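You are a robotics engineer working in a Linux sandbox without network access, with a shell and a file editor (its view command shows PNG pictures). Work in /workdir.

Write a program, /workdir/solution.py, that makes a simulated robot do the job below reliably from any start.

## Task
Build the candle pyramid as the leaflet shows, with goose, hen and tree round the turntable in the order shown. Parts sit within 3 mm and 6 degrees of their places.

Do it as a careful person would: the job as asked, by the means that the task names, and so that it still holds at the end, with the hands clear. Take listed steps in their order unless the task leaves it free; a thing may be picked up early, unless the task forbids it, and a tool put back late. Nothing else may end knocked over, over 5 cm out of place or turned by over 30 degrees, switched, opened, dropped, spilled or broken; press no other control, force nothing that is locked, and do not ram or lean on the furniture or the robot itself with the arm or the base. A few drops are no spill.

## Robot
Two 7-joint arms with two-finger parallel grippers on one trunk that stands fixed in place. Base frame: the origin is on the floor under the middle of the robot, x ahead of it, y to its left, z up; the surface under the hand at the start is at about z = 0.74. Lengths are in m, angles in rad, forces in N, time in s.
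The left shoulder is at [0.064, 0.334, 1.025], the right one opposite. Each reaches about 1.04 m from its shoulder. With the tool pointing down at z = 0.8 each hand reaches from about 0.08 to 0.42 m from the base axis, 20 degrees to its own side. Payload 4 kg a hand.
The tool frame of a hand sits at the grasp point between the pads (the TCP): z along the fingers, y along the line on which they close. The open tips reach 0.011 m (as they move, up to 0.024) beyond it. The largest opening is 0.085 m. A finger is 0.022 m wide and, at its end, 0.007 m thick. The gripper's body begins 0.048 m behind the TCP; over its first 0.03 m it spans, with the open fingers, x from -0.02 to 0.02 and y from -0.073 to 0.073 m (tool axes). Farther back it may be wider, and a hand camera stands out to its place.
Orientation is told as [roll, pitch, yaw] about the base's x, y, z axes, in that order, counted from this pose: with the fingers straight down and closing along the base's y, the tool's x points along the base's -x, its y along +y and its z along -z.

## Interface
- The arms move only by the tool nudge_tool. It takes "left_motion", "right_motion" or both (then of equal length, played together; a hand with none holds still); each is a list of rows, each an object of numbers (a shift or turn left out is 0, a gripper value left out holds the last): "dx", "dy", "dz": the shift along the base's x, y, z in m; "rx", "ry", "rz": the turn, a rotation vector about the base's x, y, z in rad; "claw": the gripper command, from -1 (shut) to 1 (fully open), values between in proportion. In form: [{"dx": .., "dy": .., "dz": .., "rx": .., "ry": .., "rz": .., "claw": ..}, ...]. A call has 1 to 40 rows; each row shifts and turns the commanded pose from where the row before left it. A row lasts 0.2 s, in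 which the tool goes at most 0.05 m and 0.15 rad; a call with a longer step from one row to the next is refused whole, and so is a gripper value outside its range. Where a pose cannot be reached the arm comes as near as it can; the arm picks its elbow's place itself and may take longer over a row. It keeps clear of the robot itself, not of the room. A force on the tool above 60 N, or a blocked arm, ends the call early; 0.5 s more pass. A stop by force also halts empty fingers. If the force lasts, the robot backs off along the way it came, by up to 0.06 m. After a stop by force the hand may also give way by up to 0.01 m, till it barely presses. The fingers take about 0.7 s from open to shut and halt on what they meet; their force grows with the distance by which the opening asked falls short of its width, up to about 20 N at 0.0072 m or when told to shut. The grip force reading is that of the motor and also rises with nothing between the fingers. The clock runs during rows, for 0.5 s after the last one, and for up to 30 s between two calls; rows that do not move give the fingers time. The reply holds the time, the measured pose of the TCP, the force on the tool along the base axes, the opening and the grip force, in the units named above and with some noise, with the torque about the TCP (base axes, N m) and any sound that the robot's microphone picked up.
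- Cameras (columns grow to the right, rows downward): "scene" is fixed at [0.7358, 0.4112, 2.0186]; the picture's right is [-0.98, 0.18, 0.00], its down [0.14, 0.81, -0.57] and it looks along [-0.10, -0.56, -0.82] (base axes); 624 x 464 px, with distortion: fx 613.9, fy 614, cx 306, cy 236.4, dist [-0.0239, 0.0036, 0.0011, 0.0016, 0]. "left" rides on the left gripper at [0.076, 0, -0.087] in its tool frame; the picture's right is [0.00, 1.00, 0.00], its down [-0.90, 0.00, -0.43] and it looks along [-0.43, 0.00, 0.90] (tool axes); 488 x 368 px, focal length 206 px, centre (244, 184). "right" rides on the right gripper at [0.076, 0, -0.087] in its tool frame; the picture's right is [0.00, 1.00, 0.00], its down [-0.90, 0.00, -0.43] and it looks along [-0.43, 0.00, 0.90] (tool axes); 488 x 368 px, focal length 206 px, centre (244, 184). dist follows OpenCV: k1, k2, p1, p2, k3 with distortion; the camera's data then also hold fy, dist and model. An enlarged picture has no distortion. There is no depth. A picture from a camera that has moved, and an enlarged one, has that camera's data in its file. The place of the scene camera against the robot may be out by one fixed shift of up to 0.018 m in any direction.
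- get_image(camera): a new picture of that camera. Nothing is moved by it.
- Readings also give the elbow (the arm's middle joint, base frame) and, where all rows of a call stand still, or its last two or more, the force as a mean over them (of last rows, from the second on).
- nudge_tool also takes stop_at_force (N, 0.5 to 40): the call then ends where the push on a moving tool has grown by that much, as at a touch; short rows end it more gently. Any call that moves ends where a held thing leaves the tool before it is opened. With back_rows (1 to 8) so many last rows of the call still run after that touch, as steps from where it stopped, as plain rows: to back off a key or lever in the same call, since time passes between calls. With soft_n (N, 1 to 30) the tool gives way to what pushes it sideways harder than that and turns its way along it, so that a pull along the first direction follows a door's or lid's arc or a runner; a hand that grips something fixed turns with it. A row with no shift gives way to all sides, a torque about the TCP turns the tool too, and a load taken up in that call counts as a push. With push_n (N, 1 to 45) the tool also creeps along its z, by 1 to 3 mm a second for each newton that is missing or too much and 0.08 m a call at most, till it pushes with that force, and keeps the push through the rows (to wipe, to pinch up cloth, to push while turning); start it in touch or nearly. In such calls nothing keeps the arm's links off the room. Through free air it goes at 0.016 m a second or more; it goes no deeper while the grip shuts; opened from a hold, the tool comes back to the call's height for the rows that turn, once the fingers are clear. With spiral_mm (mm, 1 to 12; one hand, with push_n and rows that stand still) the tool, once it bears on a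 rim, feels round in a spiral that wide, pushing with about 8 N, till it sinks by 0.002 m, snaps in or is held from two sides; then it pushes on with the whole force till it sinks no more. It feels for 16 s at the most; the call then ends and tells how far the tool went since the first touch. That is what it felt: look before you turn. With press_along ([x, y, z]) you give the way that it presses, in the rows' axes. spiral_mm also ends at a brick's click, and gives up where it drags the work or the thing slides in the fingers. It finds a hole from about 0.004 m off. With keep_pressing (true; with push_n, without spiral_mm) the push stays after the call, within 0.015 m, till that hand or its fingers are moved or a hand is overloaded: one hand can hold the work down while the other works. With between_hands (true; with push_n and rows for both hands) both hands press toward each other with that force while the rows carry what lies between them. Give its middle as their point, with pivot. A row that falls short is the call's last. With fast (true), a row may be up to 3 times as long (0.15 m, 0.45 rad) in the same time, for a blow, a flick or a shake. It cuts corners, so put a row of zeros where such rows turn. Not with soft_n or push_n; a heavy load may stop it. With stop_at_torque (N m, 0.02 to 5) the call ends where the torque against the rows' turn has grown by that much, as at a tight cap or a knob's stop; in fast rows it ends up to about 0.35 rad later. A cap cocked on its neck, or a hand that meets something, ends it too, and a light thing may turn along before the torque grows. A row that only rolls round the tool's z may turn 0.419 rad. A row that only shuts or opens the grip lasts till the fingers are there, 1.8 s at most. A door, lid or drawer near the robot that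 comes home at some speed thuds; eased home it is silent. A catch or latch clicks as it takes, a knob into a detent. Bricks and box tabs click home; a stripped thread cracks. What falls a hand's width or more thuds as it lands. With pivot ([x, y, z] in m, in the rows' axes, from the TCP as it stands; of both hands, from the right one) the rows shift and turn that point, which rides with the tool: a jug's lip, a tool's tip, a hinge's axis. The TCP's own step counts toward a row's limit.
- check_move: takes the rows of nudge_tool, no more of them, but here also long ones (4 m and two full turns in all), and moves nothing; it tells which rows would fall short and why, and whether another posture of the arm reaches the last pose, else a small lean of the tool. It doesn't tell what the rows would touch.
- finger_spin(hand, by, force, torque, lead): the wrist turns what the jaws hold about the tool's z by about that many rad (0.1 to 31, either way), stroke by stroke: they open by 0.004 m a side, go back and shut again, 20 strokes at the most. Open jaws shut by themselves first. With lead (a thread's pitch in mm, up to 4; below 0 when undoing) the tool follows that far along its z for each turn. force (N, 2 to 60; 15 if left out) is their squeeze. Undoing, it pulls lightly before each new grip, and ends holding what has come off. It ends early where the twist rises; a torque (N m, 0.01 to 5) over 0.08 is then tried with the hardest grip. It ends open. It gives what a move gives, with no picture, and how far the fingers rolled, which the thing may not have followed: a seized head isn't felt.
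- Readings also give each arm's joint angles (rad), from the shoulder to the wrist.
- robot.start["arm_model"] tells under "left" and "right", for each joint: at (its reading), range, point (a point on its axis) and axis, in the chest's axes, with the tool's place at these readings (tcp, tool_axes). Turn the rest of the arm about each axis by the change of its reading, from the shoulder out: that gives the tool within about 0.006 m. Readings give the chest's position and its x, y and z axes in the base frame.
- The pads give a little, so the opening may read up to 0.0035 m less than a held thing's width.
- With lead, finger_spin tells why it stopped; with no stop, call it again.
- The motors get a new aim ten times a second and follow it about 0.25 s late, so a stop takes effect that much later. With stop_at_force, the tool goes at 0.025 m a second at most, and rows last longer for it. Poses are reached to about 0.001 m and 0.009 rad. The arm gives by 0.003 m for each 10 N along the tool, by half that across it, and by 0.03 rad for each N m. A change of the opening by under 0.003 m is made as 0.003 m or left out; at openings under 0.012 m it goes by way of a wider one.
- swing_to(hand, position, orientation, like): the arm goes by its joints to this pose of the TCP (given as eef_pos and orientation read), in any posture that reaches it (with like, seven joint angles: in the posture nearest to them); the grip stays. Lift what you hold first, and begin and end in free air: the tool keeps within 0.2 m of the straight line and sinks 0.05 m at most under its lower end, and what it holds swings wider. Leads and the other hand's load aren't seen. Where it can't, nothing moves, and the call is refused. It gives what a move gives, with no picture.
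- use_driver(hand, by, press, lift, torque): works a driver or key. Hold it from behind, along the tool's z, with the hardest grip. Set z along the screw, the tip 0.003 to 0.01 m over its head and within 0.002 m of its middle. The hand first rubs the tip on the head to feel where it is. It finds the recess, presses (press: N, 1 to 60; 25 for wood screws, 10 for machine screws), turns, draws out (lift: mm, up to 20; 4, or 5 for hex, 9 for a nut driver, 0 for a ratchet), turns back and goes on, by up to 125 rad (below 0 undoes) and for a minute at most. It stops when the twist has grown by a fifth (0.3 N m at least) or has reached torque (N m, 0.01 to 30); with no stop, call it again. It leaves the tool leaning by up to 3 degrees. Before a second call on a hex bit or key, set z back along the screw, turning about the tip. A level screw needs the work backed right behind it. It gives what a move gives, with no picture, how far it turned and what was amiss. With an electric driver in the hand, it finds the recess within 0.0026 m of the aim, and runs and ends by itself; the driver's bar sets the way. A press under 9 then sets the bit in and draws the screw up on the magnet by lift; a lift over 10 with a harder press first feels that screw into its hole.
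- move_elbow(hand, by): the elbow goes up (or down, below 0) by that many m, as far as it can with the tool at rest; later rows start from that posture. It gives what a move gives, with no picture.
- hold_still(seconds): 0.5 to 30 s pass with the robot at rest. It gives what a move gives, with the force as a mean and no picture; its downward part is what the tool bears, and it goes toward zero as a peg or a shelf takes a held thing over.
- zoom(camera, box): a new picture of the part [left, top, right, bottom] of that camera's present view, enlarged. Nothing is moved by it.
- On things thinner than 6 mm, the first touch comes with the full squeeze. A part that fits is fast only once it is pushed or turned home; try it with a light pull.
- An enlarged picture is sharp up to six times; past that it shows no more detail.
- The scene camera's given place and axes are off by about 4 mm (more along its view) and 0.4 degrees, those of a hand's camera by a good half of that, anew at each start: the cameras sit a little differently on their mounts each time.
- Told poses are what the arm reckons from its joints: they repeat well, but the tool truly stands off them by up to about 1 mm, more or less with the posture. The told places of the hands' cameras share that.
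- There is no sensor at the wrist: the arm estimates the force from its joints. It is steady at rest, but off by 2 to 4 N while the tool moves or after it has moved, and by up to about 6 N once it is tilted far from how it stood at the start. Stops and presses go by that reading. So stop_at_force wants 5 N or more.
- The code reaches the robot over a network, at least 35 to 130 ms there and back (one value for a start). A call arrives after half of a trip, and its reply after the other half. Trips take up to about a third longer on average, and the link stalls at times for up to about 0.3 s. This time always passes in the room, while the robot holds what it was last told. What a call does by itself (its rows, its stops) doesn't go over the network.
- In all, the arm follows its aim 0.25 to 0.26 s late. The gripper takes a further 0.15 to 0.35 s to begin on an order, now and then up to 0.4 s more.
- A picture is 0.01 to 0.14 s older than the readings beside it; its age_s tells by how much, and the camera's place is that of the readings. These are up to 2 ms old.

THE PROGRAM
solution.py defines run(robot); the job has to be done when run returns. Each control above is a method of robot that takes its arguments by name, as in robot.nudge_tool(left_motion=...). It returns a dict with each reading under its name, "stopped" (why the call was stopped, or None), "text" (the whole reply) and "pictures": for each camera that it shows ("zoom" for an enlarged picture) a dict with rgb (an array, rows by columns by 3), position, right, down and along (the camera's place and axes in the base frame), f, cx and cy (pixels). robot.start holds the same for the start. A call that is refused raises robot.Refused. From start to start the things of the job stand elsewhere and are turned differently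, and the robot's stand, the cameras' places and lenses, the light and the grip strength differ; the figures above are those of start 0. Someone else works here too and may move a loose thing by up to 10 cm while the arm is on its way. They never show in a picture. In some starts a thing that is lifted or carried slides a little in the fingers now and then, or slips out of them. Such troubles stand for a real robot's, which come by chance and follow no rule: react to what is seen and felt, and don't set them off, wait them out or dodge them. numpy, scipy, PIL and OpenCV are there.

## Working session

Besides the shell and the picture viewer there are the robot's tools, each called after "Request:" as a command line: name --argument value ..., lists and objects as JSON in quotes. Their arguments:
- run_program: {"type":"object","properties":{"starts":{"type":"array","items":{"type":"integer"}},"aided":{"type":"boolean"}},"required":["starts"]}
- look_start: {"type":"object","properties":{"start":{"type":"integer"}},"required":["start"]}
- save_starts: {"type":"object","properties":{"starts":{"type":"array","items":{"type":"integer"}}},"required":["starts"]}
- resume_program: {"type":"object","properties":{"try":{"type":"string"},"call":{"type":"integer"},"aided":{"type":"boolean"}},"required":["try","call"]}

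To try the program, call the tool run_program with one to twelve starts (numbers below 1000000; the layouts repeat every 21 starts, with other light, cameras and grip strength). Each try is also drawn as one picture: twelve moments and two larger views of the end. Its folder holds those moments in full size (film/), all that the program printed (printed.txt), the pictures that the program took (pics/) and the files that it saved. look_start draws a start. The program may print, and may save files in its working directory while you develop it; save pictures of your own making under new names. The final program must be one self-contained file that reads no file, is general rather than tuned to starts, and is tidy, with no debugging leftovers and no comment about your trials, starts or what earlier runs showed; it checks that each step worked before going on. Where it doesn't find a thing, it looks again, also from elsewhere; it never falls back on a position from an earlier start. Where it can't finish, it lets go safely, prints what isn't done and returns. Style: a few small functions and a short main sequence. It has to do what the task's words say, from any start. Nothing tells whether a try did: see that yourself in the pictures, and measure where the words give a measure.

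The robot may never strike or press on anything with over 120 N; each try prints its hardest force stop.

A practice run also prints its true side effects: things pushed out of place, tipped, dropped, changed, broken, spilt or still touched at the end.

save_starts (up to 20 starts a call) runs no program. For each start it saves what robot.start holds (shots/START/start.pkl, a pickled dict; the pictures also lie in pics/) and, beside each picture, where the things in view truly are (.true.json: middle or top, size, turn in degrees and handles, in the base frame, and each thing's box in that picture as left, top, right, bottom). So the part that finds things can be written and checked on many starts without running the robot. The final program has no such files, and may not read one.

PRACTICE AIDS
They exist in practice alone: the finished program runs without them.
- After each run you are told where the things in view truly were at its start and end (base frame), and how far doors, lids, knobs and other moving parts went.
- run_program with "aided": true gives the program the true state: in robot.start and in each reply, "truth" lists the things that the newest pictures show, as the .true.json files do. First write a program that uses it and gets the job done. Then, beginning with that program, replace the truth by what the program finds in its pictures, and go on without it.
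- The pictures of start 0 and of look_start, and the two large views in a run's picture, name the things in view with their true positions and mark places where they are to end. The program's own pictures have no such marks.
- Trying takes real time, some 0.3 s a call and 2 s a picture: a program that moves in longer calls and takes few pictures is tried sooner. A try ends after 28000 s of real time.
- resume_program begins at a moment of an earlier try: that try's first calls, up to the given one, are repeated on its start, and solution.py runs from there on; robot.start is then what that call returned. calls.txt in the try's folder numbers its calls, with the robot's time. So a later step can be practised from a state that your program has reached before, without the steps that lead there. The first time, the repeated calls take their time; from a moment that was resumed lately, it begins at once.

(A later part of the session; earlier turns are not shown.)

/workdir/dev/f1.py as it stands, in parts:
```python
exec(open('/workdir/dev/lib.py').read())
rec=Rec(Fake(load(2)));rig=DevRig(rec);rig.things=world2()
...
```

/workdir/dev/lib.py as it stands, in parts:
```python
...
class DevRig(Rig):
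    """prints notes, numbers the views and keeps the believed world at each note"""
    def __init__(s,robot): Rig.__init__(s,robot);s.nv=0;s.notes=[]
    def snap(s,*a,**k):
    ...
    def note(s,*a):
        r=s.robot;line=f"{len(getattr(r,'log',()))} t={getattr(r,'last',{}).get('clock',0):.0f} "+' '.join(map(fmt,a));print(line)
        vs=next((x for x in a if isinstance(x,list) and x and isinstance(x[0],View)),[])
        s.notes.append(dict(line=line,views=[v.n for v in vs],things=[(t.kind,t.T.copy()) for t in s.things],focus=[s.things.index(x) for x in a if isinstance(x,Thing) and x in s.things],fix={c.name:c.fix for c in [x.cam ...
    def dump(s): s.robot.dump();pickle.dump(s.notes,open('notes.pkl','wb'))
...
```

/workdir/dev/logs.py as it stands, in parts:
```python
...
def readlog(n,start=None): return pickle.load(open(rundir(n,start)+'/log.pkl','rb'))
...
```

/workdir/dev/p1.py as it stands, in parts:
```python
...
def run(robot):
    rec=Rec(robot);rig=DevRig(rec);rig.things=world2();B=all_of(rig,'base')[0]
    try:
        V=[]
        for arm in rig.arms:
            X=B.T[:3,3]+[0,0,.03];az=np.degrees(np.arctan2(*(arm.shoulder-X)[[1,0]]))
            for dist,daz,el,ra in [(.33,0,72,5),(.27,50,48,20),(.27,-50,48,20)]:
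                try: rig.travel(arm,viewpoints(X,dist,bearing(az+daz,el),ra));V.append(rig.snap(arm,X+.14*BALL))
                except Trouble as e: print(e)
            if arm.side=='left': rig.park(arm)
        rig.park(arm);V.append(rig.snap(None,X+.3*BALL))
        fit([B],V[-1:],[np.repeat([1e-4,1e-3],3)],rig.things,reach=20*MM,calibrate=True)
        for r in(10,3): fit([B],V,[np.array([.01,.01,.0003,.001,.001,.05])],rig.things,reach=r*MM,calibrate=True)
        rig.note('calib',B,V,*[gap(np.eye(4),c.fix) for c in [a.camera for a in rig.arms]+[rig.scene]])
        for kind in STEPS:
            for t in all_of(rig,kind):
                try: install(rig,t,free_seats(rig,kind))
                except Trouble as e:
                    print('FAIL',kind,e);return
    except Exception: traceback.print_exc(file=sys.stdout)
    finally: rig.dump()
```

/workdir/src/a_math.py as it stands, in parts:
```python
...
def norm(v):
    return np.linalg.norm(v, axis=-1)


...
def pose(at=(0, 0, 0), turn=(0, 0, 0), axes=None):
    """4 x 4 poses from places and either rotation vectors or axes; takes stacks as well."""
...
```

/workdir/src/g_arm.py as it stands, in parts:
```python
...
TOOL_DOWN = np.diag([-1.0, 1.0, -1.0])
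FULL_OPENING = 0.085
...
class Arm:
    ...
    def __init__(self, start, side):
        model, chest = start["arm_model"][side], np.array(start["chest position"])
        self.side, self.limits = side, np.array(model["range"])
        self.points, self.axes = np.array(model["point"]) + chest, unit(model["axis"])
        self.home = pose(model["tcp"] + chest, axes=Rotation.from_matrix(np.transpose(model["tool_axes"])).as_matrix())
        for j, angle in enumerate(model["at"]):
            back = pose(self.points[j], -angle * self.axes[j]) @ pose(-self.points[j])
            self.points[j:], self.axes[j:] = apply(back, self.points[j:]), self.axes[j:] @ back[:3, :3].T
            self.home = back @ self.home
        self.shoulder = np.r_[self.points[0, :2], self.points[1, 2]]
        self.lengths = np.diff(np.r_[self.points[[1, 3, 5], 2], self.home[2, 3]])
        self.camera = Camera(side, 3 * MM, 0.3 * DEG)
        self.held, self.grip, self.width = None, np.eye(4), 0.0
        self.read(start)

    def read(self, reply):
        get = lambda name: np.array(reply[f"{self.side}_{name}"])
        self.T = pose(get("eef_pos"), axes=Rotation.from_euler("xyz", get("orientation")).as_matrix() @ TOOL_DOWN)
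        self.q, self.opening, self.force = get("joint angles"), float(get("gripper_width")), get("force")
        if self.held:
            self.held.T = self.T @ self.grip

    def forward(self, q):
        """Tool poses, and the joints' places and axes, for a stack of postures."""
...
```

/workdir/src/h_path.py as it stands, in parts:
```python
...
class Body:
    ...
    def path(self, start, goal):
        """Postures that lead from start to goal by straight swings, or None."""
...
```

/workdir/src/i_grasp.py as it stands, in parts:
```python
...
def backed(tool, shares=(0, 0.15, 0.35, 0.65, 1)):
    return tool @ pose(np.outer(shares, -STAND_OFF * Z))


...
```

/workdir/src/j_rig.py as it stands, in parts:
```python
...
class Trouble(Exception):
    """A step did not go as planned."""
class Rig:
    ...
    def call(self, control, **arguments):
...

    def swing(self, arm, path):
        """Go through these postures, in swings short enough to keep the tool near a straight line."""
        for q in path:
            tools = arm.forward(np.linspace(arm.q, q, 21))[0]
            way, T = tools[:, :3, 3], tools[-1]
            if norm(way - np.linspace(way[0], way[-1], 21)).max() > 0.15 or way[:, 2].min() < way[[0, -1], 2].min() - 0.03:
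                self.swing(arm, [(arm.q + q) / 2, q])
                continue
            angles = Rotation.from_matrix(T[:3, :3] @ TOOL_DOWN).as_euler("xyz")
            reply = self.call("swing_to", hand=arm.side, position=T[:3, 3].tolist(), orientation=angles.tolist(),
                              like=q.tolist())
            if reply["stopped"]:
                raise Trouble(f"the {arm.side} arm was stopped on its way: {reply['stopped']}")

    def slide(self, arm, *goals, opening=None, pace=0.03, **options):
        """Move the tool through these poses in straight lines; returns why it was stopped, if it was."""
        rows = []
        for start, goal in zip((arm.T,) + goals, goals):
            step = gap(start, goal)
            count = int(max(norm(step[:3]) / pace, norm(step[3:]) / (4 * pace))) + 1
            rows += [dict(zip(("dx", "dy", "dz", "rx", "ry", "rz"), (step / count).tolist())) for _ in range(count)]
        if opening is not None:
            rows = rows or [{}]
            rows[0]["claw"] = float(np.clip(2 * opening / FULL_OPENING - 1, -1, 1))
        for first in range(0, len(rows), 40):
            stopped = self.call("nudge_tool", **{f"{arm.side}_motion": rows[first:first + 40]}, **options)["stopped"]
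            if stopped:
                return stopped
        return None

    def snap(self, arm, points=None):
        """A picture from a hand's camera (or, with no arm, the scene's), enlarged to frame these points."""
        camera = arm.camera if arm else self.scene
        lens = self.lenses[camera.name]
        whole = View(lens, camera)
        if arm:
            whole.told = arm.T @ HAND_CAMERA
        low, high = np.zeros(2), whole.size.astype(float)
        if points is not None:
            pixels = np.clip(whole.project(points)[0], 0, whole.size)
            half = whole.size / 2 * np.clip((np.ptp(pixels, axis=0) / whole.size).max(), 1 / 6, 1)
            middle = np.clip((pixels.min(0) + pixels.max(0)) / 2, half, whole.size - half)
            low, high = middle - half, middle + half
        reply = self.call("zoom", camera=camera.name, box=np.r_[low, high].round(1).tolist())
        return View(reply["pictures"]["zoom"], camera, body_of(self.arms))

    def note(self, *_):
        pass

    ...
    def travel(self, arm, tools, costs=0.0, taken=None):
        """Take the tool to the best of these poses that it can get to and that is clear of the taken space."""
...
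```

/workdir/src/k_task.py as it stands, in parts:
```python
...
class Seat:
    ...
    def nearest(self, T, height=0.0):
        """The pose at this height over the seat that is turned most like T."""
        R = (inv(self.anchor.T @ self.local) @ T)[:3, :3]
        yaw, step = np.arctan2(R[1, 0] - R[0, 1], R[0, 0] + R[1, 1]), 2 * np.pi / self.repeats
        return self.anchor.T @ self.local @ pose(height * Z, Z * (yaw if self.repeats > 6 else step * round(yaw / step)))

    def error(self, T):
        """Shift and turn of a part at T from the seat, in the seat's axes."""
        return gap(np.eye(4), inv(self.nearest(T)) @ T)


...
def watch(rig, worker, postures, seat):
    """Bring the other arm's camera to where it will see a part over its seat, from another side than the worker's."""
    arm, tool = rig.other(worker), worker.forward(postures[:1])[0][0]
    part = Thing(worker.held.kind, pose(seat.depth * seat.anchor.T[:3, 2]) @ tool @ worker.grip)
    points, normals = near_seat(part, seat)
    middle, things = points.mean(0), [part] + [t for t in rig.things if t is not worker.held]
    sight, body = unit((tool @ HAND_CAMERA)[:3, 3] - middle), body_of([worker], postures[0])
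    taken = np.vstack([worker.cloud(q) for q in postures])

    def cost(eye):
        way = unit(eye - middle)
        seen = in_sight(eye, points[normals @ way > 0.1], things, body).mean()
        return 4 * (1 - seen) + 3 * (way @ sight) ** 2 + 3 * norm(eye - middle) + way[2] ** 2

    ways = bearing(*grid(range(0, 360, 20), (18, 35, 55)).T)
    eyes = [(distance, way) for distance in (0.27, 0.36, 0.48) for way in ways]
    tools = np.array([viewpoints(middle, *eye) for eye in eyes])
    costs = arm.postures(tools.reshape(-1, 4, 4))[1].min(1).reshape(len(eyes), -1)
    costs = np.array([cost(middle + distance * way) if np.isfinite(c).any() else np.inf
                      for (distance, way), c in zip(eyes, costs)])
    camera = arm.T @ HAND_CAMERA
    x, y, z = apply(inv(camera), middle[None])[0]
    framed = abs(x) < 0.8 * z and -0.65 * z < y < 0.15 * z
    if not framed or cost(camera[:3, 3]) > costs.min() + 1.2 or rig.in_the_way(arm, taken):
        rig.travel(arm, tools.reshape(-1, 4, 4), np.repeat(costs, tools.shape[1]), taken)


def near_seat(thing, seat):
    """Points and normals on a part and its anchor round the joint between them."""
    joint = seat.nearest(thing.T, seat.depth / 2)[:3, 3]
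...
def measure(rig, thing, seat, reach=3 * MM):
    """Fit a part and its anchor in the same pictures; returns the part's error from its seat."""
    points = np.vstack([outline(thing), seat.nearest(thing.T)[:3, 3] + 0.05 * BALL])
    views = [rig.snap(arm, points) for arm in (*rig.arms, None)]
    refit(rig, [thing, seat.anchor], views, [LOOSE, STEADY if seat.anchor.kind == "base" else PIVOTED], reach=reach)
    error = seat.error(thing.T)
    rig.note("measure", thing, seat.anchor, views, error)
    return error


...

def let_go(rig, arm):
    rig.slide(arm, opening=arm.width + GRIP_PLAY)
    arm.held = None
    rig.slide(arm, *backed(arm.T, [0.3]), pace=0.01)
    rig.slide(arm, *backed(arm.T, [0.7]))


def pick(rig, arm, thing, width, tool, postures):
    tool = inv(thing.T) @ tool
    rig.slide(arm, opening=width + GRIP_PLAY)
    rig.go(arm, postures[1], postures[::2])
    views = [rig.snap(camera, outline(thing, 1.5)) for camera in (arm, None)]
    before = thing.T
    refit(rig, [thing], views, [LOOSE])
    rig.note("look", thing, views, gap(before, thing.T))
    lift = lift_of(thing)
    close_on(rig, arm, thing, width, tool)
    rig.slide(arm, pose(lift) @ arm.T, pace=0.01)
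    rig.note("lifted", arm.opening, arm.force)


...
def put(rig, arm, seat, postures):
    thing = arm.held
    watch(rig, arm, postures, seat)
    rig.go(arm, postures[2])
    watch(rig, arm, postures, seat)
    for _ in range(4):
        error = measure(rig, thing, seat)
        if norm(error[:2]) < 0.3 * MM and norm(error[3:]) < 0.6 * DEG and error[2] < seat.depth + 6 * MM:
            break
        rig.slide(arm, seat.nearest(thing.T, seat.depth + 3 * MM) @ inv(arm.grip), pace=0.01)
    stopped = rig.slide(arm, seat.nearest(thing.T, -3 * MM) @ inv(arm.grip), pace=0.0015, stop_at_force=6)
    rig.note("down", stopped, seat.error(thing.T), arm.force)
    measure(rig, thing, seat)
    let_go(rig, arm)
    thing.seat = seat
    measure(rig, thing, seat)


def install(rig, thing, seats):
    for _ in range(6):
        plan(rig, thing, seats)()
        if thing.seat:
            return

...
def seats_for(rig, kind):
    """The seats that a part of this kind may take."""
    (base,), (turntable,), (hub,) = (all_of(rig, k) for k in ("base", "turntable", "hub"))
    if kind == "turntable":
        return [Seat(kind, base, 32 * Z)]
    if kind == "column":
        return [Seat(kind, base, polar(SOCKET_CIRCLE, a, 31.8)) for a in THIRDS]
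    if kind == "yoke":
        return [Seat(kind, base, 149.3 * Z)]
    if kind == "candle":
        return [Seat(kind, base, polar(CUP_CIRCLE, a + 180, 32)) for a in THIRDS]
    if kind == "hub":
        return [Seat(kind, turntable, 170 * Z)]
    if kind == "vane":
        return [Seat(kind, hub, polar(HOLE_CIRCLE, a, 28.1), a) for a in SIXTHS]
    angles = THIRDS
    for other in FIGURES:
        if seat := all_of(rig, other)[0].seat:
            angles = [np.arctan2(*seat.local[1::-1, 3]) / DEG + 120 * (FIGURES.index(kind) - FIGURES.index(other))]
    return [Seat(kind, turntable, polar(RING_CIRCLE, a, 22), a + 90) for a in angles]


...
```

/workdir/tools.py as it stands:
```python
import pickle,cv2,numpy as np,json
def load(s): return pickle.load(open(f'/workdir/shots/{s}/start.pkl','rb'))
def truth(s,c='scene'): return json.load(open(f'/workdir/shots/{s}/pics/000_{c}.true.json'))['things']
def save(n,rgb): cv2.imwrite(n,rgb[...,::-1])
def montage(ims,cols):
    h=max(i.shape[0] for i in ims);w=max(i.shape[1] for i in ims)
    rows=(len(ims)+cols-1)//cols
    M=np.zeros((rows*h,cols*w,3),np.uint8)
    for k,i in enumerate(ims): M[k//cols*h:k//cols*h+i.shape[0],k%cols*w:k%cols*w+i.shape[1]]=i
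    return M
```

```bash
cd /workdir; cat > /tmp/ed.py <<'EOF'
import re
def sub(f,a,b,n=1):
    s=open(f).read(); assert s.count(a)>=1,(f,a); open(f,'w').write(s.replace(a,b,n))
EOF
cp /tmp/ed.py dev/ed.py
python3 - <<'EOF'
exec(open('/workdir/dev/ed.py').read())
f='/workdir/src/j_rig.py'
s=open(f).read()
a=s.index("    def swing(self, arm, path):");b=s.index("    def snap(self")
s=s[:a]+'''    def swing(self, arm, path):
        """Go through these postures, in swings short enough to keep the tool near a straight line."""
        for q in path:
            tools = arm.forward(np.linspace(arm.q, q, 21))[0]
            way, T = tools[:, :3, 3], tools[-1]
            straight = norm(way - np.linspace(way[0], way[-1], 21)).max() < 0.15
            if straight and way[:, 2].min() > way[[0, -1], 2].min() - 0.03 and self.swung(arm, q, T):
                continue
            if abs(q - arm.q).max() > 0.25:
                self.swing(arm, np.linspace(arm.q, q, 3)[1:])
            elif stopped := self.slide(arm, T, pace=0.02):
                raise Trouble(f"the {arm.side} arm was stopped on its way: {stopped}")

    def swung(self, arm, q, T):
        """One swing; False if the robot will not make it."""
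        angles = Rotation.from_matrix(T[:3, :3] @ TOOL_DOWN).as_euler("xyz")
        try:
            reply = self.call("swing_to", hand=arm.side, position=T[:3, 3].tolist(), orientation=angles.tolist(),
                              like=q.tolist())
        except Trouble as trouble:
            self.note("refused", str(trouble)[:60])
            return False
        arm.aim = arm.T if reply["stopped"] else T
        if reply["stopped"]:
            raise Trouble(f"the {arm.side} arm was stopped on its way: {reply['stopped']}")
        return True

    def slide(self, arm, *goals, opening=None, pace=0.03, **options):
        """Move the tool through these poses in straight lines; returns why it was stopped, if it was."""
        rows, poses = [], (arm.aim,) + goals
        for start, goal in zip(poses, goals):
            step = gap(start, goal)
            count = int(max(norm(step[:3]) / pace, norm(step[3:]) / (4 * pace))) + 1
            rows += [dict(zip(("dx", "dy", "dz", "rx", "ry", "rz"), (step / count).tolist())) for _ in range(count)]
        if opening is not None:
            rows = rows or [{}]
            rows[0]["claw"] = float(np.clip(2 * opening / FULL_OPENING - 1, -1, 1))
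        for first in range(0, len(rows), 40):
            stopped = self.call("nudge_tool", **{f"{arm.side}_motion": rows[first:first + 40]}, **options)["stopped"]
            if stopped:
                break
        arm.aim = arm.T if stopped or norm(gap(arm.T, poses[-1])[:3]) > 5 * MM else poses[-1]
        return stopped

'''+s[b:]
open(f,'w').write(s)
sub('/workdir/src/g_arm.py',"        self.read(start)\n","        self.read(start)\n        self.aim = self.T\n")
f='/workdir/src/k_task.py'
sub(f,"32 * Z)]","31 * Z)]")
sub(f,"""        rig.travel(arm, tools.reshape(-1, 4, 4), np.repeat(costs, tools.shape[1]), taken)
""","""        try:
            rig.travel(arm, tools.reshape(-1, 4, 4), np.repeat(costs, tools.shape[1]), taken)
        except Trouble:
            rig.note("no observer")
""")
sub(f,"(18, 35, 55)","(22, 38, 55)")
s=open(f).read()
a=s.index("    for _ in range(4):\n        error = measure");b=s.index("    let_go(rig, arm)\n    thing.seat")
s=s[:a]+'''    measure(rig, thing, seat)
    for _ in range(5):
        for _ in range(3):
            rig.slide(arm, seat.nearest(thing.T, seat.depth + 3 * MM) @ inv(arm.grip), pace=0.01)
            measure(rig, thing, seat)
            off = seat.error(arm.aim @ arm.grip)
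            rig.note("aim", off)
            if norm(off[:2]) < 0.5 * MM and norm(off[3:]) < 1 * DEG:
                break
        goals = [seat.nearest(thing.T, h) @ inv(arm.grip) for h in (seat.depth + 1.5 * MM, -0.5 * MM)]
        stopped = rig.slide(arm, *goals, pace=0.002, stop_at_force=6)
        rig.note("down", stopped, seat.error(thing.T), arm.force)
        if measure(rig, thing, seat)[2] < 2 * MM or thing.kind in ("hub", "candle"):
            break
    else:
        raise Trouble(f"the {thing.kind} would not go in")
'''+s[b:]
s=s.replace("backed(arm.T, [0.3])","backed(arm.aim, [0.3])").replace("backed(arm.T, [0.7])","backed(arm.aim, [0.7])").replace("pose(lift) @ arm.T","pose(lift) @ arm.aim")
open(f,'w').write(s)
f='/workdir/dev/lib.py'
sub(f,";print(line)\n",";s.out.write(line+'\\n');s.out.flush()\n")
sub(f,"s.nv=0;s.notes=[]","s.nv=0;s.notes=[];s.out=open('notes.txt','w');s.t0=time.process_time()")
sub(f,""".get('clock',0):.0f} \"""",""".get('clock',0):.0f} c={time.process_time()-s.t0:.0f} \"""")
sub(f,"s.notes.append(dict(line=line,","s.notes.append(dict(line=line,clock=getattr(r,'last',{}).get('clock',0),seats=[t.seat and (s.things.index(t.seat.anchor),t.seat.local) for t in s.things],hands=[(a.held and s.things.index(a.held),a.grip,a.width,a.aim) for a in s.arms],")
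EOF
grep -n "HOVER\|candle\": (" src/*.py | head; cat dev/f1.py; cat > /tmp/chk.py <<'EOF'
exec(open('/workdir/dev/logs.py').read())
st,log=readlog(9,44)
for n,k,r,tag,dt in log:
    if r.get('stopped'): print(n,r['stopped'],r['text'][:600])
print(log[5][2]['text'])
EOF
python3 /tmp/chk.py
```

```text
src/a_math.py:21:HOVER = 0.022                                       # how far over its seat's mouth a part is first held
src/k_task.py:11:        "candle": (16, 24), "hub": (26, 24), "vane": (19, 1)}
src/k_task.py:126:    lift = places[0, :3, 2] * (seats[0].depth + HOVER)
exec(open('/workdir/dev/lib.py').read())
rec=Rec(Fake(load(2)));rig=DevRig(rec);rig.things=world2()
note=rig.note
rig.note=lambda *a: note(*a) if a[0] in('plan',) else None
for kind in STEPS:
    for t in all_of(rig,kind):
        t0=time.time()
        try:
            install(rig,t,free_seats(rig,kind));a=[a for a in rig.arms];print('   done',kind,round(time.time()-t0,1),'s')
        except Trouble as e:
            print('   FAIL',kind,e,round(time.time()-t0,1),'s')
            for a in rig.arms: a.held=None
            s=free_seats(rig,kind)[0];t.T=s.poses()[0];t.seat=s
clock: 12.1
left_eef_pos: [0.5925, 0.2138, 0.9014]
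left_orientation: [0.737, 0.07, -2.679]
left_force: [0.3, 0.3, -1.0]
left_moment: [0.05, 0.24, -0.05]
left_gripper_width: 0.0851
left_finger_force: 0.0
left_joint angles: [-0.154, 0.586, -0.007, 1.878, -1.169, 0.738, 0.646]
left_elbow: [0.2891, 0.3711, 1.3751]
right_eef_pos: [0.4147, -0.1995, 1.0843]
right_orientation: [0.0, 0.0, -0.002]
right_force: [0.5, -0.4, 0.5]
right_moment: [-0.02, 0.07, 0.22]
right_gripper_width: 0.0851
right_finger_force: 0.0
right_joint angles: [-0.525, 0.382, -1.251, 1.534, 0.363, 1.487, 2.407]
right_elbow: [0.1861, -0.4141, 1.4179]
chest position: [-0.0001, 0.0001, 1.0249]
chest axes: [[1.0, 0.0, 0.0], [0.0, 1.0, 0.0], [0.0, 0.0, 1.0]]
```

```bash
cd /workdir; python3 - <<'EOF'
exec(open('/workdir/dev/ed.py').read())
f='/workdir/src/k_task.py'
sub(f,'"candle": (16, 24), "hub": (26, 24)','"candle": (18, 24), "hub": (33, 24)')
sub(f,"turntable, 170 * Z","turntable, 131 * Z")
sub(f,"a + 180, 32)","a + 180, 30)")
sub(f,"    thing.seat = seat\n    measure(rig, thing, seat)\n","    thing.seat = seat\n    measure(rig, thing, seat)\n")
f='/workdir/dev/p1.py'
sub(f,"print('FAIL',kind,e);return","print('FAIL',kind,e);rig.note('FAIL',kind,e);return")
EOF
cp dev/p1.py solution.py; cd tmp; time python3 ../dev/f1.py; cat notes.txt | cut -c1-150
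```

```text
   done turntable 2.6 s
   done goose 4.2 s
   done hen 1.6 s
   done tree 3.5 s
   done column 2.1 s
   done column 1.3 s
   done column 1.3 s
   done yoke 1.4 s
   done candle 1.7 s
   done candle 1.1 s
   done candle 19.6 s
   done hub 1.7 s
   done vane 64.1 s
   done vane 7.3 s
   done vane 5.5 s
   FAIL vane no way was found to bring the vane to its place 0.1 s
   FAIL vane no way was found to bring the vane to its place 0.0 s
   FAIL vane no way was found to bring the vane to its place 0.1 s
0 t=0 c=1 plan turntable(0.00) 0.2706 left [0] [0.008]
9 t=12 c=1 plan turntable(0.00) 0.1373 left [46] [0.008]
29 t=31 c=4 plan goose(0.00) 2.059 left [40] [0.0198]
42 t=55 c=5 plan goose(0.00) 0.5947 left [96] [0.0198]
64 t=77 c=8 plan hen(0.00) 1.241 left [63] [0.0168]
72 t=87 c=8 plan hen(0.00) 0.5143 left [96] [0.0168]
91 t=98 c=10 plan tree(0.00) 0.5472 left [34] [0.0268]
100 t=114 c=10 plan tree(0.00) 0.1666 left [62] [0.0268]
122 t=135 c=12 plan column(0.00) 0.3237 left [0] [0.0154]
131 t=150 c=13 plan column(0.00) 0.0604 left [50] [0.0154]
151 t=165 c=14 plan column(0.00) 0.1462 left [0] [0.0154]
160 t=176 c=14 plan column(0.00) 0.1043 left [50] [0.0154]
180 t=191 c=16 plan column(0.00) 0.574 left [20] [0.019]
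189 t=203 c=16 plan column(0.00) 0.1864 left [50] [0.019]
207 t=216 c=17 plan yoke(0.00) 0.4717 left [23] [0.018]
216 t=232 c=17 plan yoke(0.00) 0.1537 left [96] [0.018]
238 t=256 c=19 plan candle(0.00) 0.1314 right [30] [0.014]
248 t=271 c=19 plan candle(0.00) 0.0463 right [70] [0.014]
268 t=285 c=20 plan candle(0.00) 0.1583 left [27] [0.014]
277 t=296 c=20 plan candle(0.00) 0.0611 left [70] [0.014]
296 t=308 c=22 plan candle(0.00) 0.3192 right [28] [0.014]
305 t=322 c=22 plan candle(0.00) 0.1542 right [70] [0.014]
327 t=343 c=41 plan hub(0.00) 0.2072 right [8] [0.0158]
336 t=354 c=41 plan hub(0.00) 0.1372 right [36] [0.0158]
355 t=369 c=43 plan vane(0.00) 5.903 right [10 52] [0.0102 0.0025]
364 t=382 c=44 plan vane(0.00) 4.468 right [78 52] [0.0102 0.0025]
378 t=405 c=45 plan vane(0.00) 0.173 left [78] [0.0025]
400 t=428 c=108 plan vane(0.00) 5.179 left [4 32] [0.0102 0.0025]
412 t=453 c=112 plan vane(0.00) 4.314 left [78 30] [0.0102 0.0025]
428 t=479 c=113 plan vane(0.00) 0.1042 right [78] [0.0025]
447 t=493 c=115 plan vane(0.00) 5.301 left [4 60] [0.0102 0.0025]
458 t=513 c=116 plan vane(0.00) 4.406 left [78 31] [0.0102 0.0025]
471 t=538 c=116 plan vane(0.00) 0.3386 right [78] [0.0025]
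real	2m0.376s
user	2m0.831s
sys	0m0.219s
```

Request:
run_program --starts '[2,23,44]' --aided true

```text
start 2: the program ran to its end; ended at 651 s after 526 calls; force stops 0; side effects: none; picture: runs/010_start2/film.png
truly, at the start (base frame, m): pyramid base middle [0.702, 0.131, 0.764], turned -90.0 degrees; turned column middle [0.67, 0.4, 0.82], turned -90.0 degrees; pyramid candle middle [0.61, 0.4, 0.791], turned -90.0 degrees; turned column middle [0.67, 0.345, 0.82], turned -90.0 degrees; pyramid candle middle [0.61, 0.345, 0.791], turned -90.0 degrees; turned column middle [0.67, 0.29, 0.82], turned -90.0 degrees; pyramid candle middle [0.61, 0.29, 0.791], turned -90.0 degrees; pyramid turntable middle [0.525, 0.542, 0.82], turned -133.0 degrees; wooden goose middle [0.548, 0.101, 0.765], turned 132.0 degrees; wooden hen middle [0.533, 0.043, 0.759], turned 38.0 degrees; wooden apple tree middle [0.607, -0.311, 0.765], turned 72.0 degrees; pyramid yoke middle [0.818, 0.456, 0.751], turned -125.0 degrees; vane hub middle [0.601, -0.408, 0.767], turned 79.0 degrees; pyramid vane middle [0.752, -0.059, 0.772], turned 0.0 degrees; pyramid vane middle [0.752, -0.114, 0.772], turned 0.0 degrees; pyramid vane middle [0.888, -0.09, 0.751], turned -101.0 degrees
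truly, at the end (base frame, m): pyramid base middle [0.702, 0.131, 0.764], turned -90.0 degrees; turned column middle [0.775, 0.131, 0.837], turned -90.0 degrees; pyramid candle middle [0.749, 0.05, 0.809], turned -75.0 degrees; turned column middle [0.665, 0.067, 0.837], turned -136.0 degrees; pyramid candle middle [0.607, 0.132, 0.809], turned -150.0 degrees; turned column middle [0.665, 0.195, 0.837], turned -105.0 degrees; pyramid candle middle [0.749, 0.212, 0.809], turned -120.0 degrees; pyramid turntable middle [0.701, 0.131, 0.853], turned 102.0 degrees; wooden goose middle [0.68, 0.157, 0.818], turned -137.0 degrees; wooden hen middle [0.689, 0.099, 0.812], turned -18.0 degrees; wooden apple tree middle [0.734, 0.138, 0.818], turned 54.0 degrees; pyramid yoke middle [0.692, 0.115, 0.895], turned 150.0 degrees; vane hub middle [0.701, 0.131, 0.946], turned 83.0 degrees; pyramid vane middle [0.644, 0.175, 0.943], turned 142.0 degrees; pyramid vane middle [0.617, -0.211, 0.751], turned -86.0 degrees; pyramid vane middle [0.888, -0.09, 0.751], turned -101.0 degrees
FAIL vane the fingers met something on the way to the vane: stopped in row 3 (right hand): the force on the tool changed by as much as was asked; the commanded pose now lies on the row's line, as far along as the tool got

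start 23: the program ran to its end; ended at 600 s after 530 calls; force stops 0; side effects: pyr vane on the floor; picture: runs/010_start23/film.png
truly, at the start (base frame, m): pyramid base middle [0.702, 0.131, 0.764], turned -90.0 degrees; turned column middle [0.67, 0.4, 0.82], turned -90.0 degrees; pyramid candle middle [0.61, 0.4, 0.791], turned -90.0 degrees; turned column middle [0.67, 0.345, 0.82], turned -90.0 degrees; pyramid candle middle [0.61, 0.345, 0.791], turned -90.0 degrees; turned column middle [0.67, 0.29, 0.82], turned -90.0 degrees; pyramid candle middle [0.61, 0.29, 0.791], turned -90.0 degrees; pyramid turntable middle [0.525, 0.542, 0.82], turned -133.0 degrees; wooden goose middle [0.548, 0.101, 0.765], turned 132.0 degrees; wooden hen middle [0.533, 0.043, 0.759], turned 38.0 degrees; wooden apple tree middle [0.607, -0.311, 0.765], turned 72.0 degrees; pyramid yoke middle [0.818, 0.456, 0.751], turned -125.0 degrees; vane hub middle [0.601, -0.408, 0.767], turned 79.0 degrees; pyramid vane middle [0.752, -0.059, 0.772], turned 0.0 degrees; pyramid vane middle [0.752, -0.114, 0.772], turned 0.0 degrees; pyramid vane middle [0.888, -0.09, 0.751], turned -101.0 degrees
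truly, at the end (base frame, m): pyramid base middle [0.702, 0.131, 0.764], turned -90.0 degrees; turned column middle [0.776, 0.131, 0.837], turned 90.0 degrees; pyramid candle middle [0.749, 0.05, 0.809], turned -59.0 degrees; turned column middle [0.664, 0.195, 0.837], turned -136.0 degrees; pyramid candle middle [0.749, 0.212, 0.809], turned 45.0 degrees; turned column middle [0.665, 0.067, 0.837], turned -122.0 degrees; pyramid candle middle [0.608, 0.132, 0.809], turned -105.0 degrees; pyramid turntable middle [0.702, 0.131, 0.853], turned -165.0 degrees; wooden goose middle [0.695, 0.164, 0.818], turned -164.0 degrees; wooden hen middle [0.676, 0.108, 0.812], turned -45.0 degrees; wooden apple tree middle [0.735, 0.123, 0.818], turned 177.0 degrees; pyramid yoke middle [0.692, 0.114, 0.895], turned 150.0 degrees; vane hub middle [0.701, 0.133, 0.946], turned 105.0 degrees; pyramid vane middle [0.688, 0.203, 0.94], turned 99.0 degrees; pyramid vane middle [0.448, -0.326, 0.015], turned -89.0 degrees; pyramid vane middle [0.888, -0.09, 0.751], turned -101.0 degrees
FAIL vane the fingers met something on the way to the vane: stopped in row 5 (left hand): the held thing left the tool; the commanded pose is now the measured one

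start 44: the program ran to its end; ended at 86 s after 60 calls; force stops 0; side effects: none; picture: runs/010_start44/film.png
truly, at the start (base frame, m): pyramid base middle [0.702, 0.131, 0.764], turned -90.0 degrees; turned column middle [0.67, 0.4, 0.82], turned -90.0 degrees; pyramid candle middle [0.61, 0.4, 0.791], turned -90.0 degrees; turned column middle [0.67, 0.345, 0.82], turned -90.0 degrees; pyramid candle middle [0.61, 0.345, 0.791], turned -90.0 degrees; turned column middle [0.67, 0.29, 0.82], turned -90.0 degrees; pyramid candle middle [0.61, 0.29, 0.791], turned -90.0 degrees; pyramid turntable middle [0.525, 0.542, 0.82], turned -133.0 degrees; wooden goose middle [0.548, 0.101, 0.765], turned 132.0 degrees; wooden hen middle [0.533, 0.043, 0.759], turned 38.0 degrees; wooden apple tree middle [0.607, -0.311, 0.765], turned 72.0 degrees; pyramid yoke middle [0.818, 0.456, 0.751], turned -125.0 degrees; vane hub middle [0.601, -0.408, 0.767], turned 79.0 degrees; pyramid vane middle [0.752, -0.059, 0.772], turned 0.0 degrees; pyramid vane middle [0.752, -0.114, 0.772], turned 0.0 degrees; pyramid vane middle [0.888, -0.09, 0.751], turned -101.0 degrees
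truly, at the end (base frame, m): pyramid base middle [0.702, 0.131, 0.764], turned -90.0 degrees; turned column middle [0.67, 0.4, 0.82], turned -90.0 degrees; pyramid candle middle [0.61, 0.4, 0.791], turned -90.0 degrees; turned column middle [0.67, 0.345, 0.82], turned -90.0 degrees; pyramid candle middle [0.61, 0.345, 0.791], turned -90.0 degrees; turned column middle [0.67, 0.29, 0.82], turned -90.0 degrees; pyramid candle middle [0.61, 0.29, 0.791], turned -90.0 degrees; pyramid turntable middle [0.702, 0.131, 0.853], turned 105.0 degrees; wooden goose middle [0.583, 0.251, 0.751], turned 83.0 degrees; wooden hen middle [0.533, 0.043, 0.759], turned 38.0 degrees; wooden apple tree middle [0.607, -0.311, 0.765], turned 72.0 degrees; pyramid yoke middle [0.818, 0.456, 0.751], turned -125.0 degrees; vane hub middle [0.601, -0.408, 0.767], turned 79.0 degrees; pyramid vane middle [0.752, -0.059, 0.772], turned 0.0 degrees; pyramid vane middle [0.752, -0.114, 0.772], turned 0.0 degrees; pyramid vane middle [0.888, -0.09, 0.751], turned -101.0 degrees
FAIL goose the left arm was stopped on its way: stopped (left hand): the held thing left the tool; the commanded pose is now the measured one
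```

View /workdir/runs/010_start2/film.png

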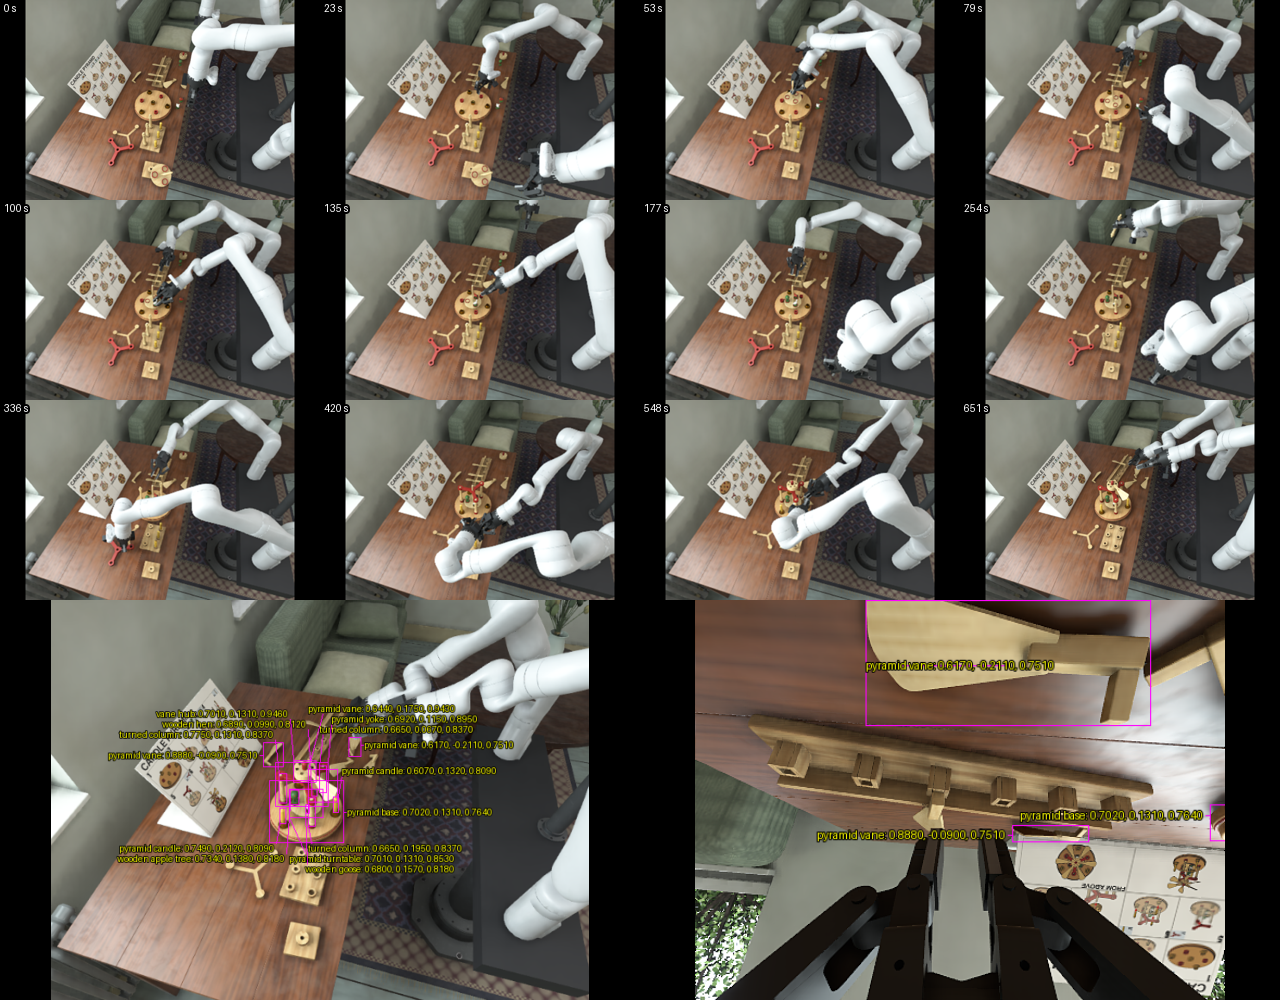

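```bash
cd /workdir/runs; grep -v " aim \| at grasp\| lifted" 010_start2/notes.txt | awk '/plan yoke/{f=1} f' | cut -c1-190; echo; tail -12 010_start44/notes.txt | cut -c1-200
```

```text
253 t=329 c=137 plan yoke(0.00) 0.3037 left [27] [0.018]
258 t=334 c=137 look yoke(0.89) v126,127 [0.7 0.8 0.1 | 0.1 0.1 0.1]
261 t=338 c=137 closed 0.018 0.018 [-0.3 -0.8  1.5]
262 t=340 c=137 plan yoke(0.89) 0.1533 left [96] [0.018]
269 t=350 c=139 measure yoke(0.72) base(0.84) v128,129,130 [-0.3 -0.5 68.1 | 0.0 0.1 -0.1]
273 t=353 c=139 measure yoke(0.69) base(0.82) v131,132,133 [0.4 0.1 50.1 | -0.1 0.1 -0.1]
274 t=359 c=139 down None [-0.5 0.1 -1.0 | -0.0 0.1 -0.2] [-0.2 -1.6 -1.6]
277 t=359 c=140 measure yoke(0.73) base(0.83) v134,135,136 [-0.2 0.1 -0.8 | -0.1 0.2 -0.1]
283 t=363 c=140 measure yoke(0.73) base(0.83) v137,138,139 [0.0 0.5 -0.9 | 0.1 0.2 -0.2]
283 t=363 c=141 plan candle(0.00) 0.1351 left [24] [0.014]
288 t=370 c=142 look candle(0.89) v140,141 [-0.4 -0.3 1.0 | -0.3 -0.1 0.3]
291 t=375 c=142 closed 0.0139 0.014 [-0.7 -0.5 -1.1]
292 t=376 c=142 plan candle(0.89) 0.112 left [70] [0.014]
299 t=386 c=143 measure candle(0.74) base(0.79) v142,143,144 [-0.9 1.4 39.8 | 0.5 0.1 0.0]
303 t=388 c=144 measure candle(0.76) base(0.76) v145,146,147 [-0.3 -0.0 21.7 | -0.3 0.1 -0.0]
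307 t=389 c=144 measure candle(0.76) base(0.75) v148,149,150 [-0.4 -0.1 21.8 | -0.2 0.1 -0.0]
308 t=392 c=144 down None [0.4 0.2 2.1 | -0.3 0.0 -0.0] [-1.9 -1.3  2.5]
311 t=392 c=144 measure candle(0.79) base(0.74) v151,152,153 [0.8 0.4 2.4 | 0.2 -0.1 -0.0]
317 t=396 c=145 measure candle(0.89) base(0.76) v154,155,156 [0.7 -0.1 1.7 | -0.3 -0.2 0.0]
317 t=396 c=146 plan candle(0.00) 0.1766 right [29] [0.014]
322 t=405 c=146 look candle(0.80) v157,158 [0.1 0.8 0.4 | -0.1 0.1 -0.1]
325 t=409 c=146 closed 0.0139 0.014 [-0.7 -4.1 -0.8]
326 t=410 c=146 plan candle(0.80) 0.09433 right [70] [0.014]
332 t=424 c=148 measure candle(0.80) base(0.74) v159,160,161 [-0.3 -0.6 39.6 | 0.1 0.1 0.0]
336 t=425 c=149 measure candle(0.73) base(0.71) v162,163,164 [-0.5 0.9 21.7 | 0.0 0.2 -0.0]
340 t=427 c=149 measure candle(0.79) base(0.72) v165,166,167 [-0.8 -0.0 21.2 | 0.1 0.3 -0.0]
341 t=430 c=149 down None [-0.5 0.5 2.0 | 0.2 0.2 -0.0] [-0.2 -2.2  2.8]
344 t=430 c=149 measure candle(0.69) base(0.66) v168,169,170 [-0.6 0.3 1.9 | 0.1 -0.0 0.0]
350 t=434 c=150 measure candle(0.84) base(0.68) v171,172,173 [-0.8 0.3 2.1 | -0.0 0.1 -0.0]
350 t=434 c=151 plan candle(0.00) 0.4149 right [29] [0.014]
356 t=444 c=151 look candle(0.86) v174,175 [0.5 0.8 0.3 | -0.3 -0.0 -0.4]
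359 t=447 c=151 closed 0.0137 0.014 [-2.2 -3.1  0.7]
360 t=449 c=151 plan candle(0.86) 0.1376 right [70] [0.014]
365 t=466 c=161 refused swing_to was refused: it found no way there; nothing moved
367 t=469 c=161 refused swing_to was refused: it found no way there; nothing moved
374 t=477 c=162 measure candle(0.84) base(0.71) v176,177,178 [-0.6 -0.1 40.2 | 0.0 -0.4 -0.0]
378 t=478 c=162 measure candle(0.64) base(0.66) v179,180,181 [0.0 -0.0 20.8 | 0.5 0.1 -0.0]
379 t=481 c=162 down None [0.1 -0.0 2.0 | 0.0 0.1 -0.0] [-2.1 -3.8  3.8]
382 t=481 c=162 measure candle(0.69) base(0.57) v182,183,184 [0.1 -1.5 2.5 | -1.8 0.3 0.0]
388 t=485 c=163 measure candle(0.65) base(0.59) v185,186,187 [0.3 -0.9 1.9 | -0.3 0.1 -0.0]
388 t=485 c=163 plan hub(0.00) 0.2247 right [9] [0.0158]
393 t=491 c=164 look hub(0.91) v188,189 [0.4 -0.6 0.2 | -0.0 0.0 -0.0]
396 t=495 c=164 closed 0.0156 0.0158 [-1.5 -4.1  2.1]
397 t=496 c=164 plan hub(0.91) 0.1766 right [36] [0.0158]
403 t=505 c=165 measure hub(0.83) turntable(0.83) v190,191,192 [-1.4 0.8 53.6 | 0.0 2.4 0.0]
407 t=506 c=165 measure hub(0.82) turntable(0.82) v193,194,195 [-0.8 -0.4 36.2 | -0.1 0.2 -0.0]
408 t=510 c=165 down stopped in row 15 (right hand): the force on the tool changed by as much as was asked; the commanded pose now lies on the row's line, as far along as the tool got [1.0 -
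411 t=510 c=166 measure hub(0.83) turntable(0.81) v196,197,198 [0.3 0.1 17.3 | 0.0 -0.4 -0.0]
417 t=514 c=166 measure hub(0.87) turntable(0.78) v199,200,201 [-0.2 0.2 17.3 | -0.3 -0.1 -0.0]
417 t=514 c=168 plan vane(0.00) 5.828 right [11 53] [0.0102 0.0025]
422 t=523 c=169 look vane(0.90) v202,203 [-0.2 0.7 -0.3 | -0.1 -0.2 -0.5]
425 t=527 c=169 closed 0.0101 0.0102 [-0.5  0.2  2.4]
426 t=529 c=169 plan vane(0.90) 4.447 right [78 53] [0.0102 0.0025]
433 t=548 c=172 look vane(0.86) v204,205,206 [-0.0 1.3 -0.3 | -0.1 0.0 0.3]
436 t=552 c=172 closed 0.0024 0.0025 [-0.3 -2.5 -1.2]
439 t=555 c=172 plan vane(0.86) 0.1192 left [78] [0.0025]
440 t=555 c=173 refused swing_to was refused: it found no way there; nothing moved
442 t=557 c=173 refused swing_to was refused: it found no way there; nothing moved
448 t=561 c=173 measure vane(0.85) hub(0.83) v207,208,209 [-0.8 0.4 41.6 | 0.4 0.1 0.0]
452 t=562 c=174 measure vane(0.84) hub(0.83) v210,211,212 [0.0 0.3 21.3 | 0.0 0.2 0.1]
453 t=566 c=174 down None [-0.2 -0.1 0.0 | -0.1 0.2 0.1] [-0.7 -3.8  0. ]
456 t=566 c=174 measure vane(0.86) hub(0.82) v213,214,215 [-0.4 0.1 0.4 | 0.4 -0.4 0.1]
462 t=570 c=174 measure vane(0.53) hub(0.81) v216,217,218 [1.2 0.6 -0.3 | 1.2 2.4 -2.7]
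462 t=570 c=176 plan vane(0.00) 5.104 left [4 30] [0.0102 0.0025]
470 t=589 c=178 look vane(0.89) v219,220 [-0.3 1.1 -0.7 | -0.1 0.1 -0.4]
473 t=594 c=178 closed 0.0168 0.0102 [-3.1 -3.9 -3.8]
474 t=595 c=178 plan vane(0.89) 4.203 left [78 31] [0.0102 0.0025]
476 t=597 c=179 refused swing_to was refused: it found no way there; nothing moved
483 t=610 c=179 look vane(0.48) v221,222,223 [0.1 2.6 -1.5 | -0.2 -0.1 0.5]
486 t=614 c=179 closed 0 0.0025 [-1.7 -3.8  2.3]
489 t=617 c=179 plan vane(0.48) 0.06922 right [78] [0.0025]
495 t=626 c=180 measure vane(0.22) hub(0.74) v224,225,226 [-0.4 0.9 41.3 | -0.1 -0.1 -1.1]
499 t=628 c=181 measure vane(0.22) hub(0.81) v227,228,229 [1.2 0.7 21.8 | 1.2 0.2 -0.4]
503 t=629 c=181 measure vane(0.22) hub(0.82) v230,231,232 [-1.4 0.5 22.9 | 1.5 1.3 0.1]
507 t=630 c=181 measure vane(0.20) hub(0.80) v233,234,235 [-1.5 0.0 22.4 | 0.4 0.7 0.2]
508 t=634 c=181 down None [-0.2 -0.9 0.1 | 0.2 0.2 0.3] [-2.5 -3.5  3.2]
511 t=634 c=182 measure vane(0.21) hub(0.84) v236,237,238 [-0.7 -0.6 0.4 | 0.3 1.0 -0.5]
517 t=637 c=182 measure vane(0.24) hub(0.84) v239,240,241 [-1.4 -0.1 1.3 | 1.5 2.1 -1.5]
517 t=637 c=183 plan vane(0.00) 5.108 right [4 30] [0.0102 0.0025]
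523 t=648 c=183 look vane(0.11) v242,243 [-0.4 -0.3 -0.4 | -1.1 1.1 -0.1]
526 t=651 c=183 FAIL vane the fingers met something on the way to the vane: stopped in row 3 (right hand): the force on the tool changed by as much as was asked; the commanded pose now lies 

37 t=53 c=6 measure turntable(0.67) base(0.79) v12,13,14 [-0.0 0.2 17.2 | 0.1 0.2 0.0]
37 t=53 c=6 aim [0.4 0.0 17.6 | -0.0 0.1 -0.0]
38 t=56 c=6 down None [0.3 -0.2 -0.1 | -0.0 0.1 -0.0] [-1.2 -0.7 -2.5]
41 t=56 c=7 measure turntable(0.68) base(0.80) v15,16,17 [0.1 -0.1 -0.3 | 0.1 0.1 -0.0]
47 t=60 c=7 measure turntable(0.72) base(0.79) v18,19,20 [0.1 0.0 -0.4 | -0.0 -0.0 0.0]
47 t=60 c=8 plan goose(0.00) 2.052 left [40] [0.0198]
54 t=76 c=10 look goose(0.71) v21,22 [0.9 0.6 -0.6 | -0.2 -0.3 -0.1]
56 t=78 c=10 at grasp [0.4 -0.0 0.2 | 0.3 0.1 -0.1]
57 t=79 c=10 closed 0.0163 0.0198 [-1.2  1.4  0. ]
58 t=81 c=10 lifted 0.0163 [ 0.5  1.3 -0.7]
58 t=81 c=10 plan goose(0.71) 0.6017 left [96] [0.0198]
60 t=86 c=12 FAIL goose the left arm was stopped on its way: stopped (left hand): the held thing left the tool; the commanded pose is now the measured one
```

```bash
cd /workdir
python3 - <<'EOF'
exec(open('/workdir/dev/ed.py').read())
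f='/workdir/src/k_task.py'
sub(f,'"candle": (18, 24), "hub": (33, 24)','"candle": (16, 24), "hub": (16, 24)')
sub(f,"turntable, 131 * Z","turntable, 148.3 * Z")
sub(f,"a + 180, 30)","a + 180, 32)")
sub(f,"149.3 * Z","148.8 * Z")
import sys;sys.path.insert(0,'/workdir')
from tools import *
ims=[cv2.resize(load(s)['pictures']['scene']['rgb'],(400,298),interpolation=cv2.INTER_AREA) for s in range(20)]
for s,i in enumerate(ims): cv2.putText(i,str(s),(3,16),0,.6,(0,255,0),2)
save('/workdir/tmp/m.png',montage(ims,4))
EOF
```

```text
(no output)
```

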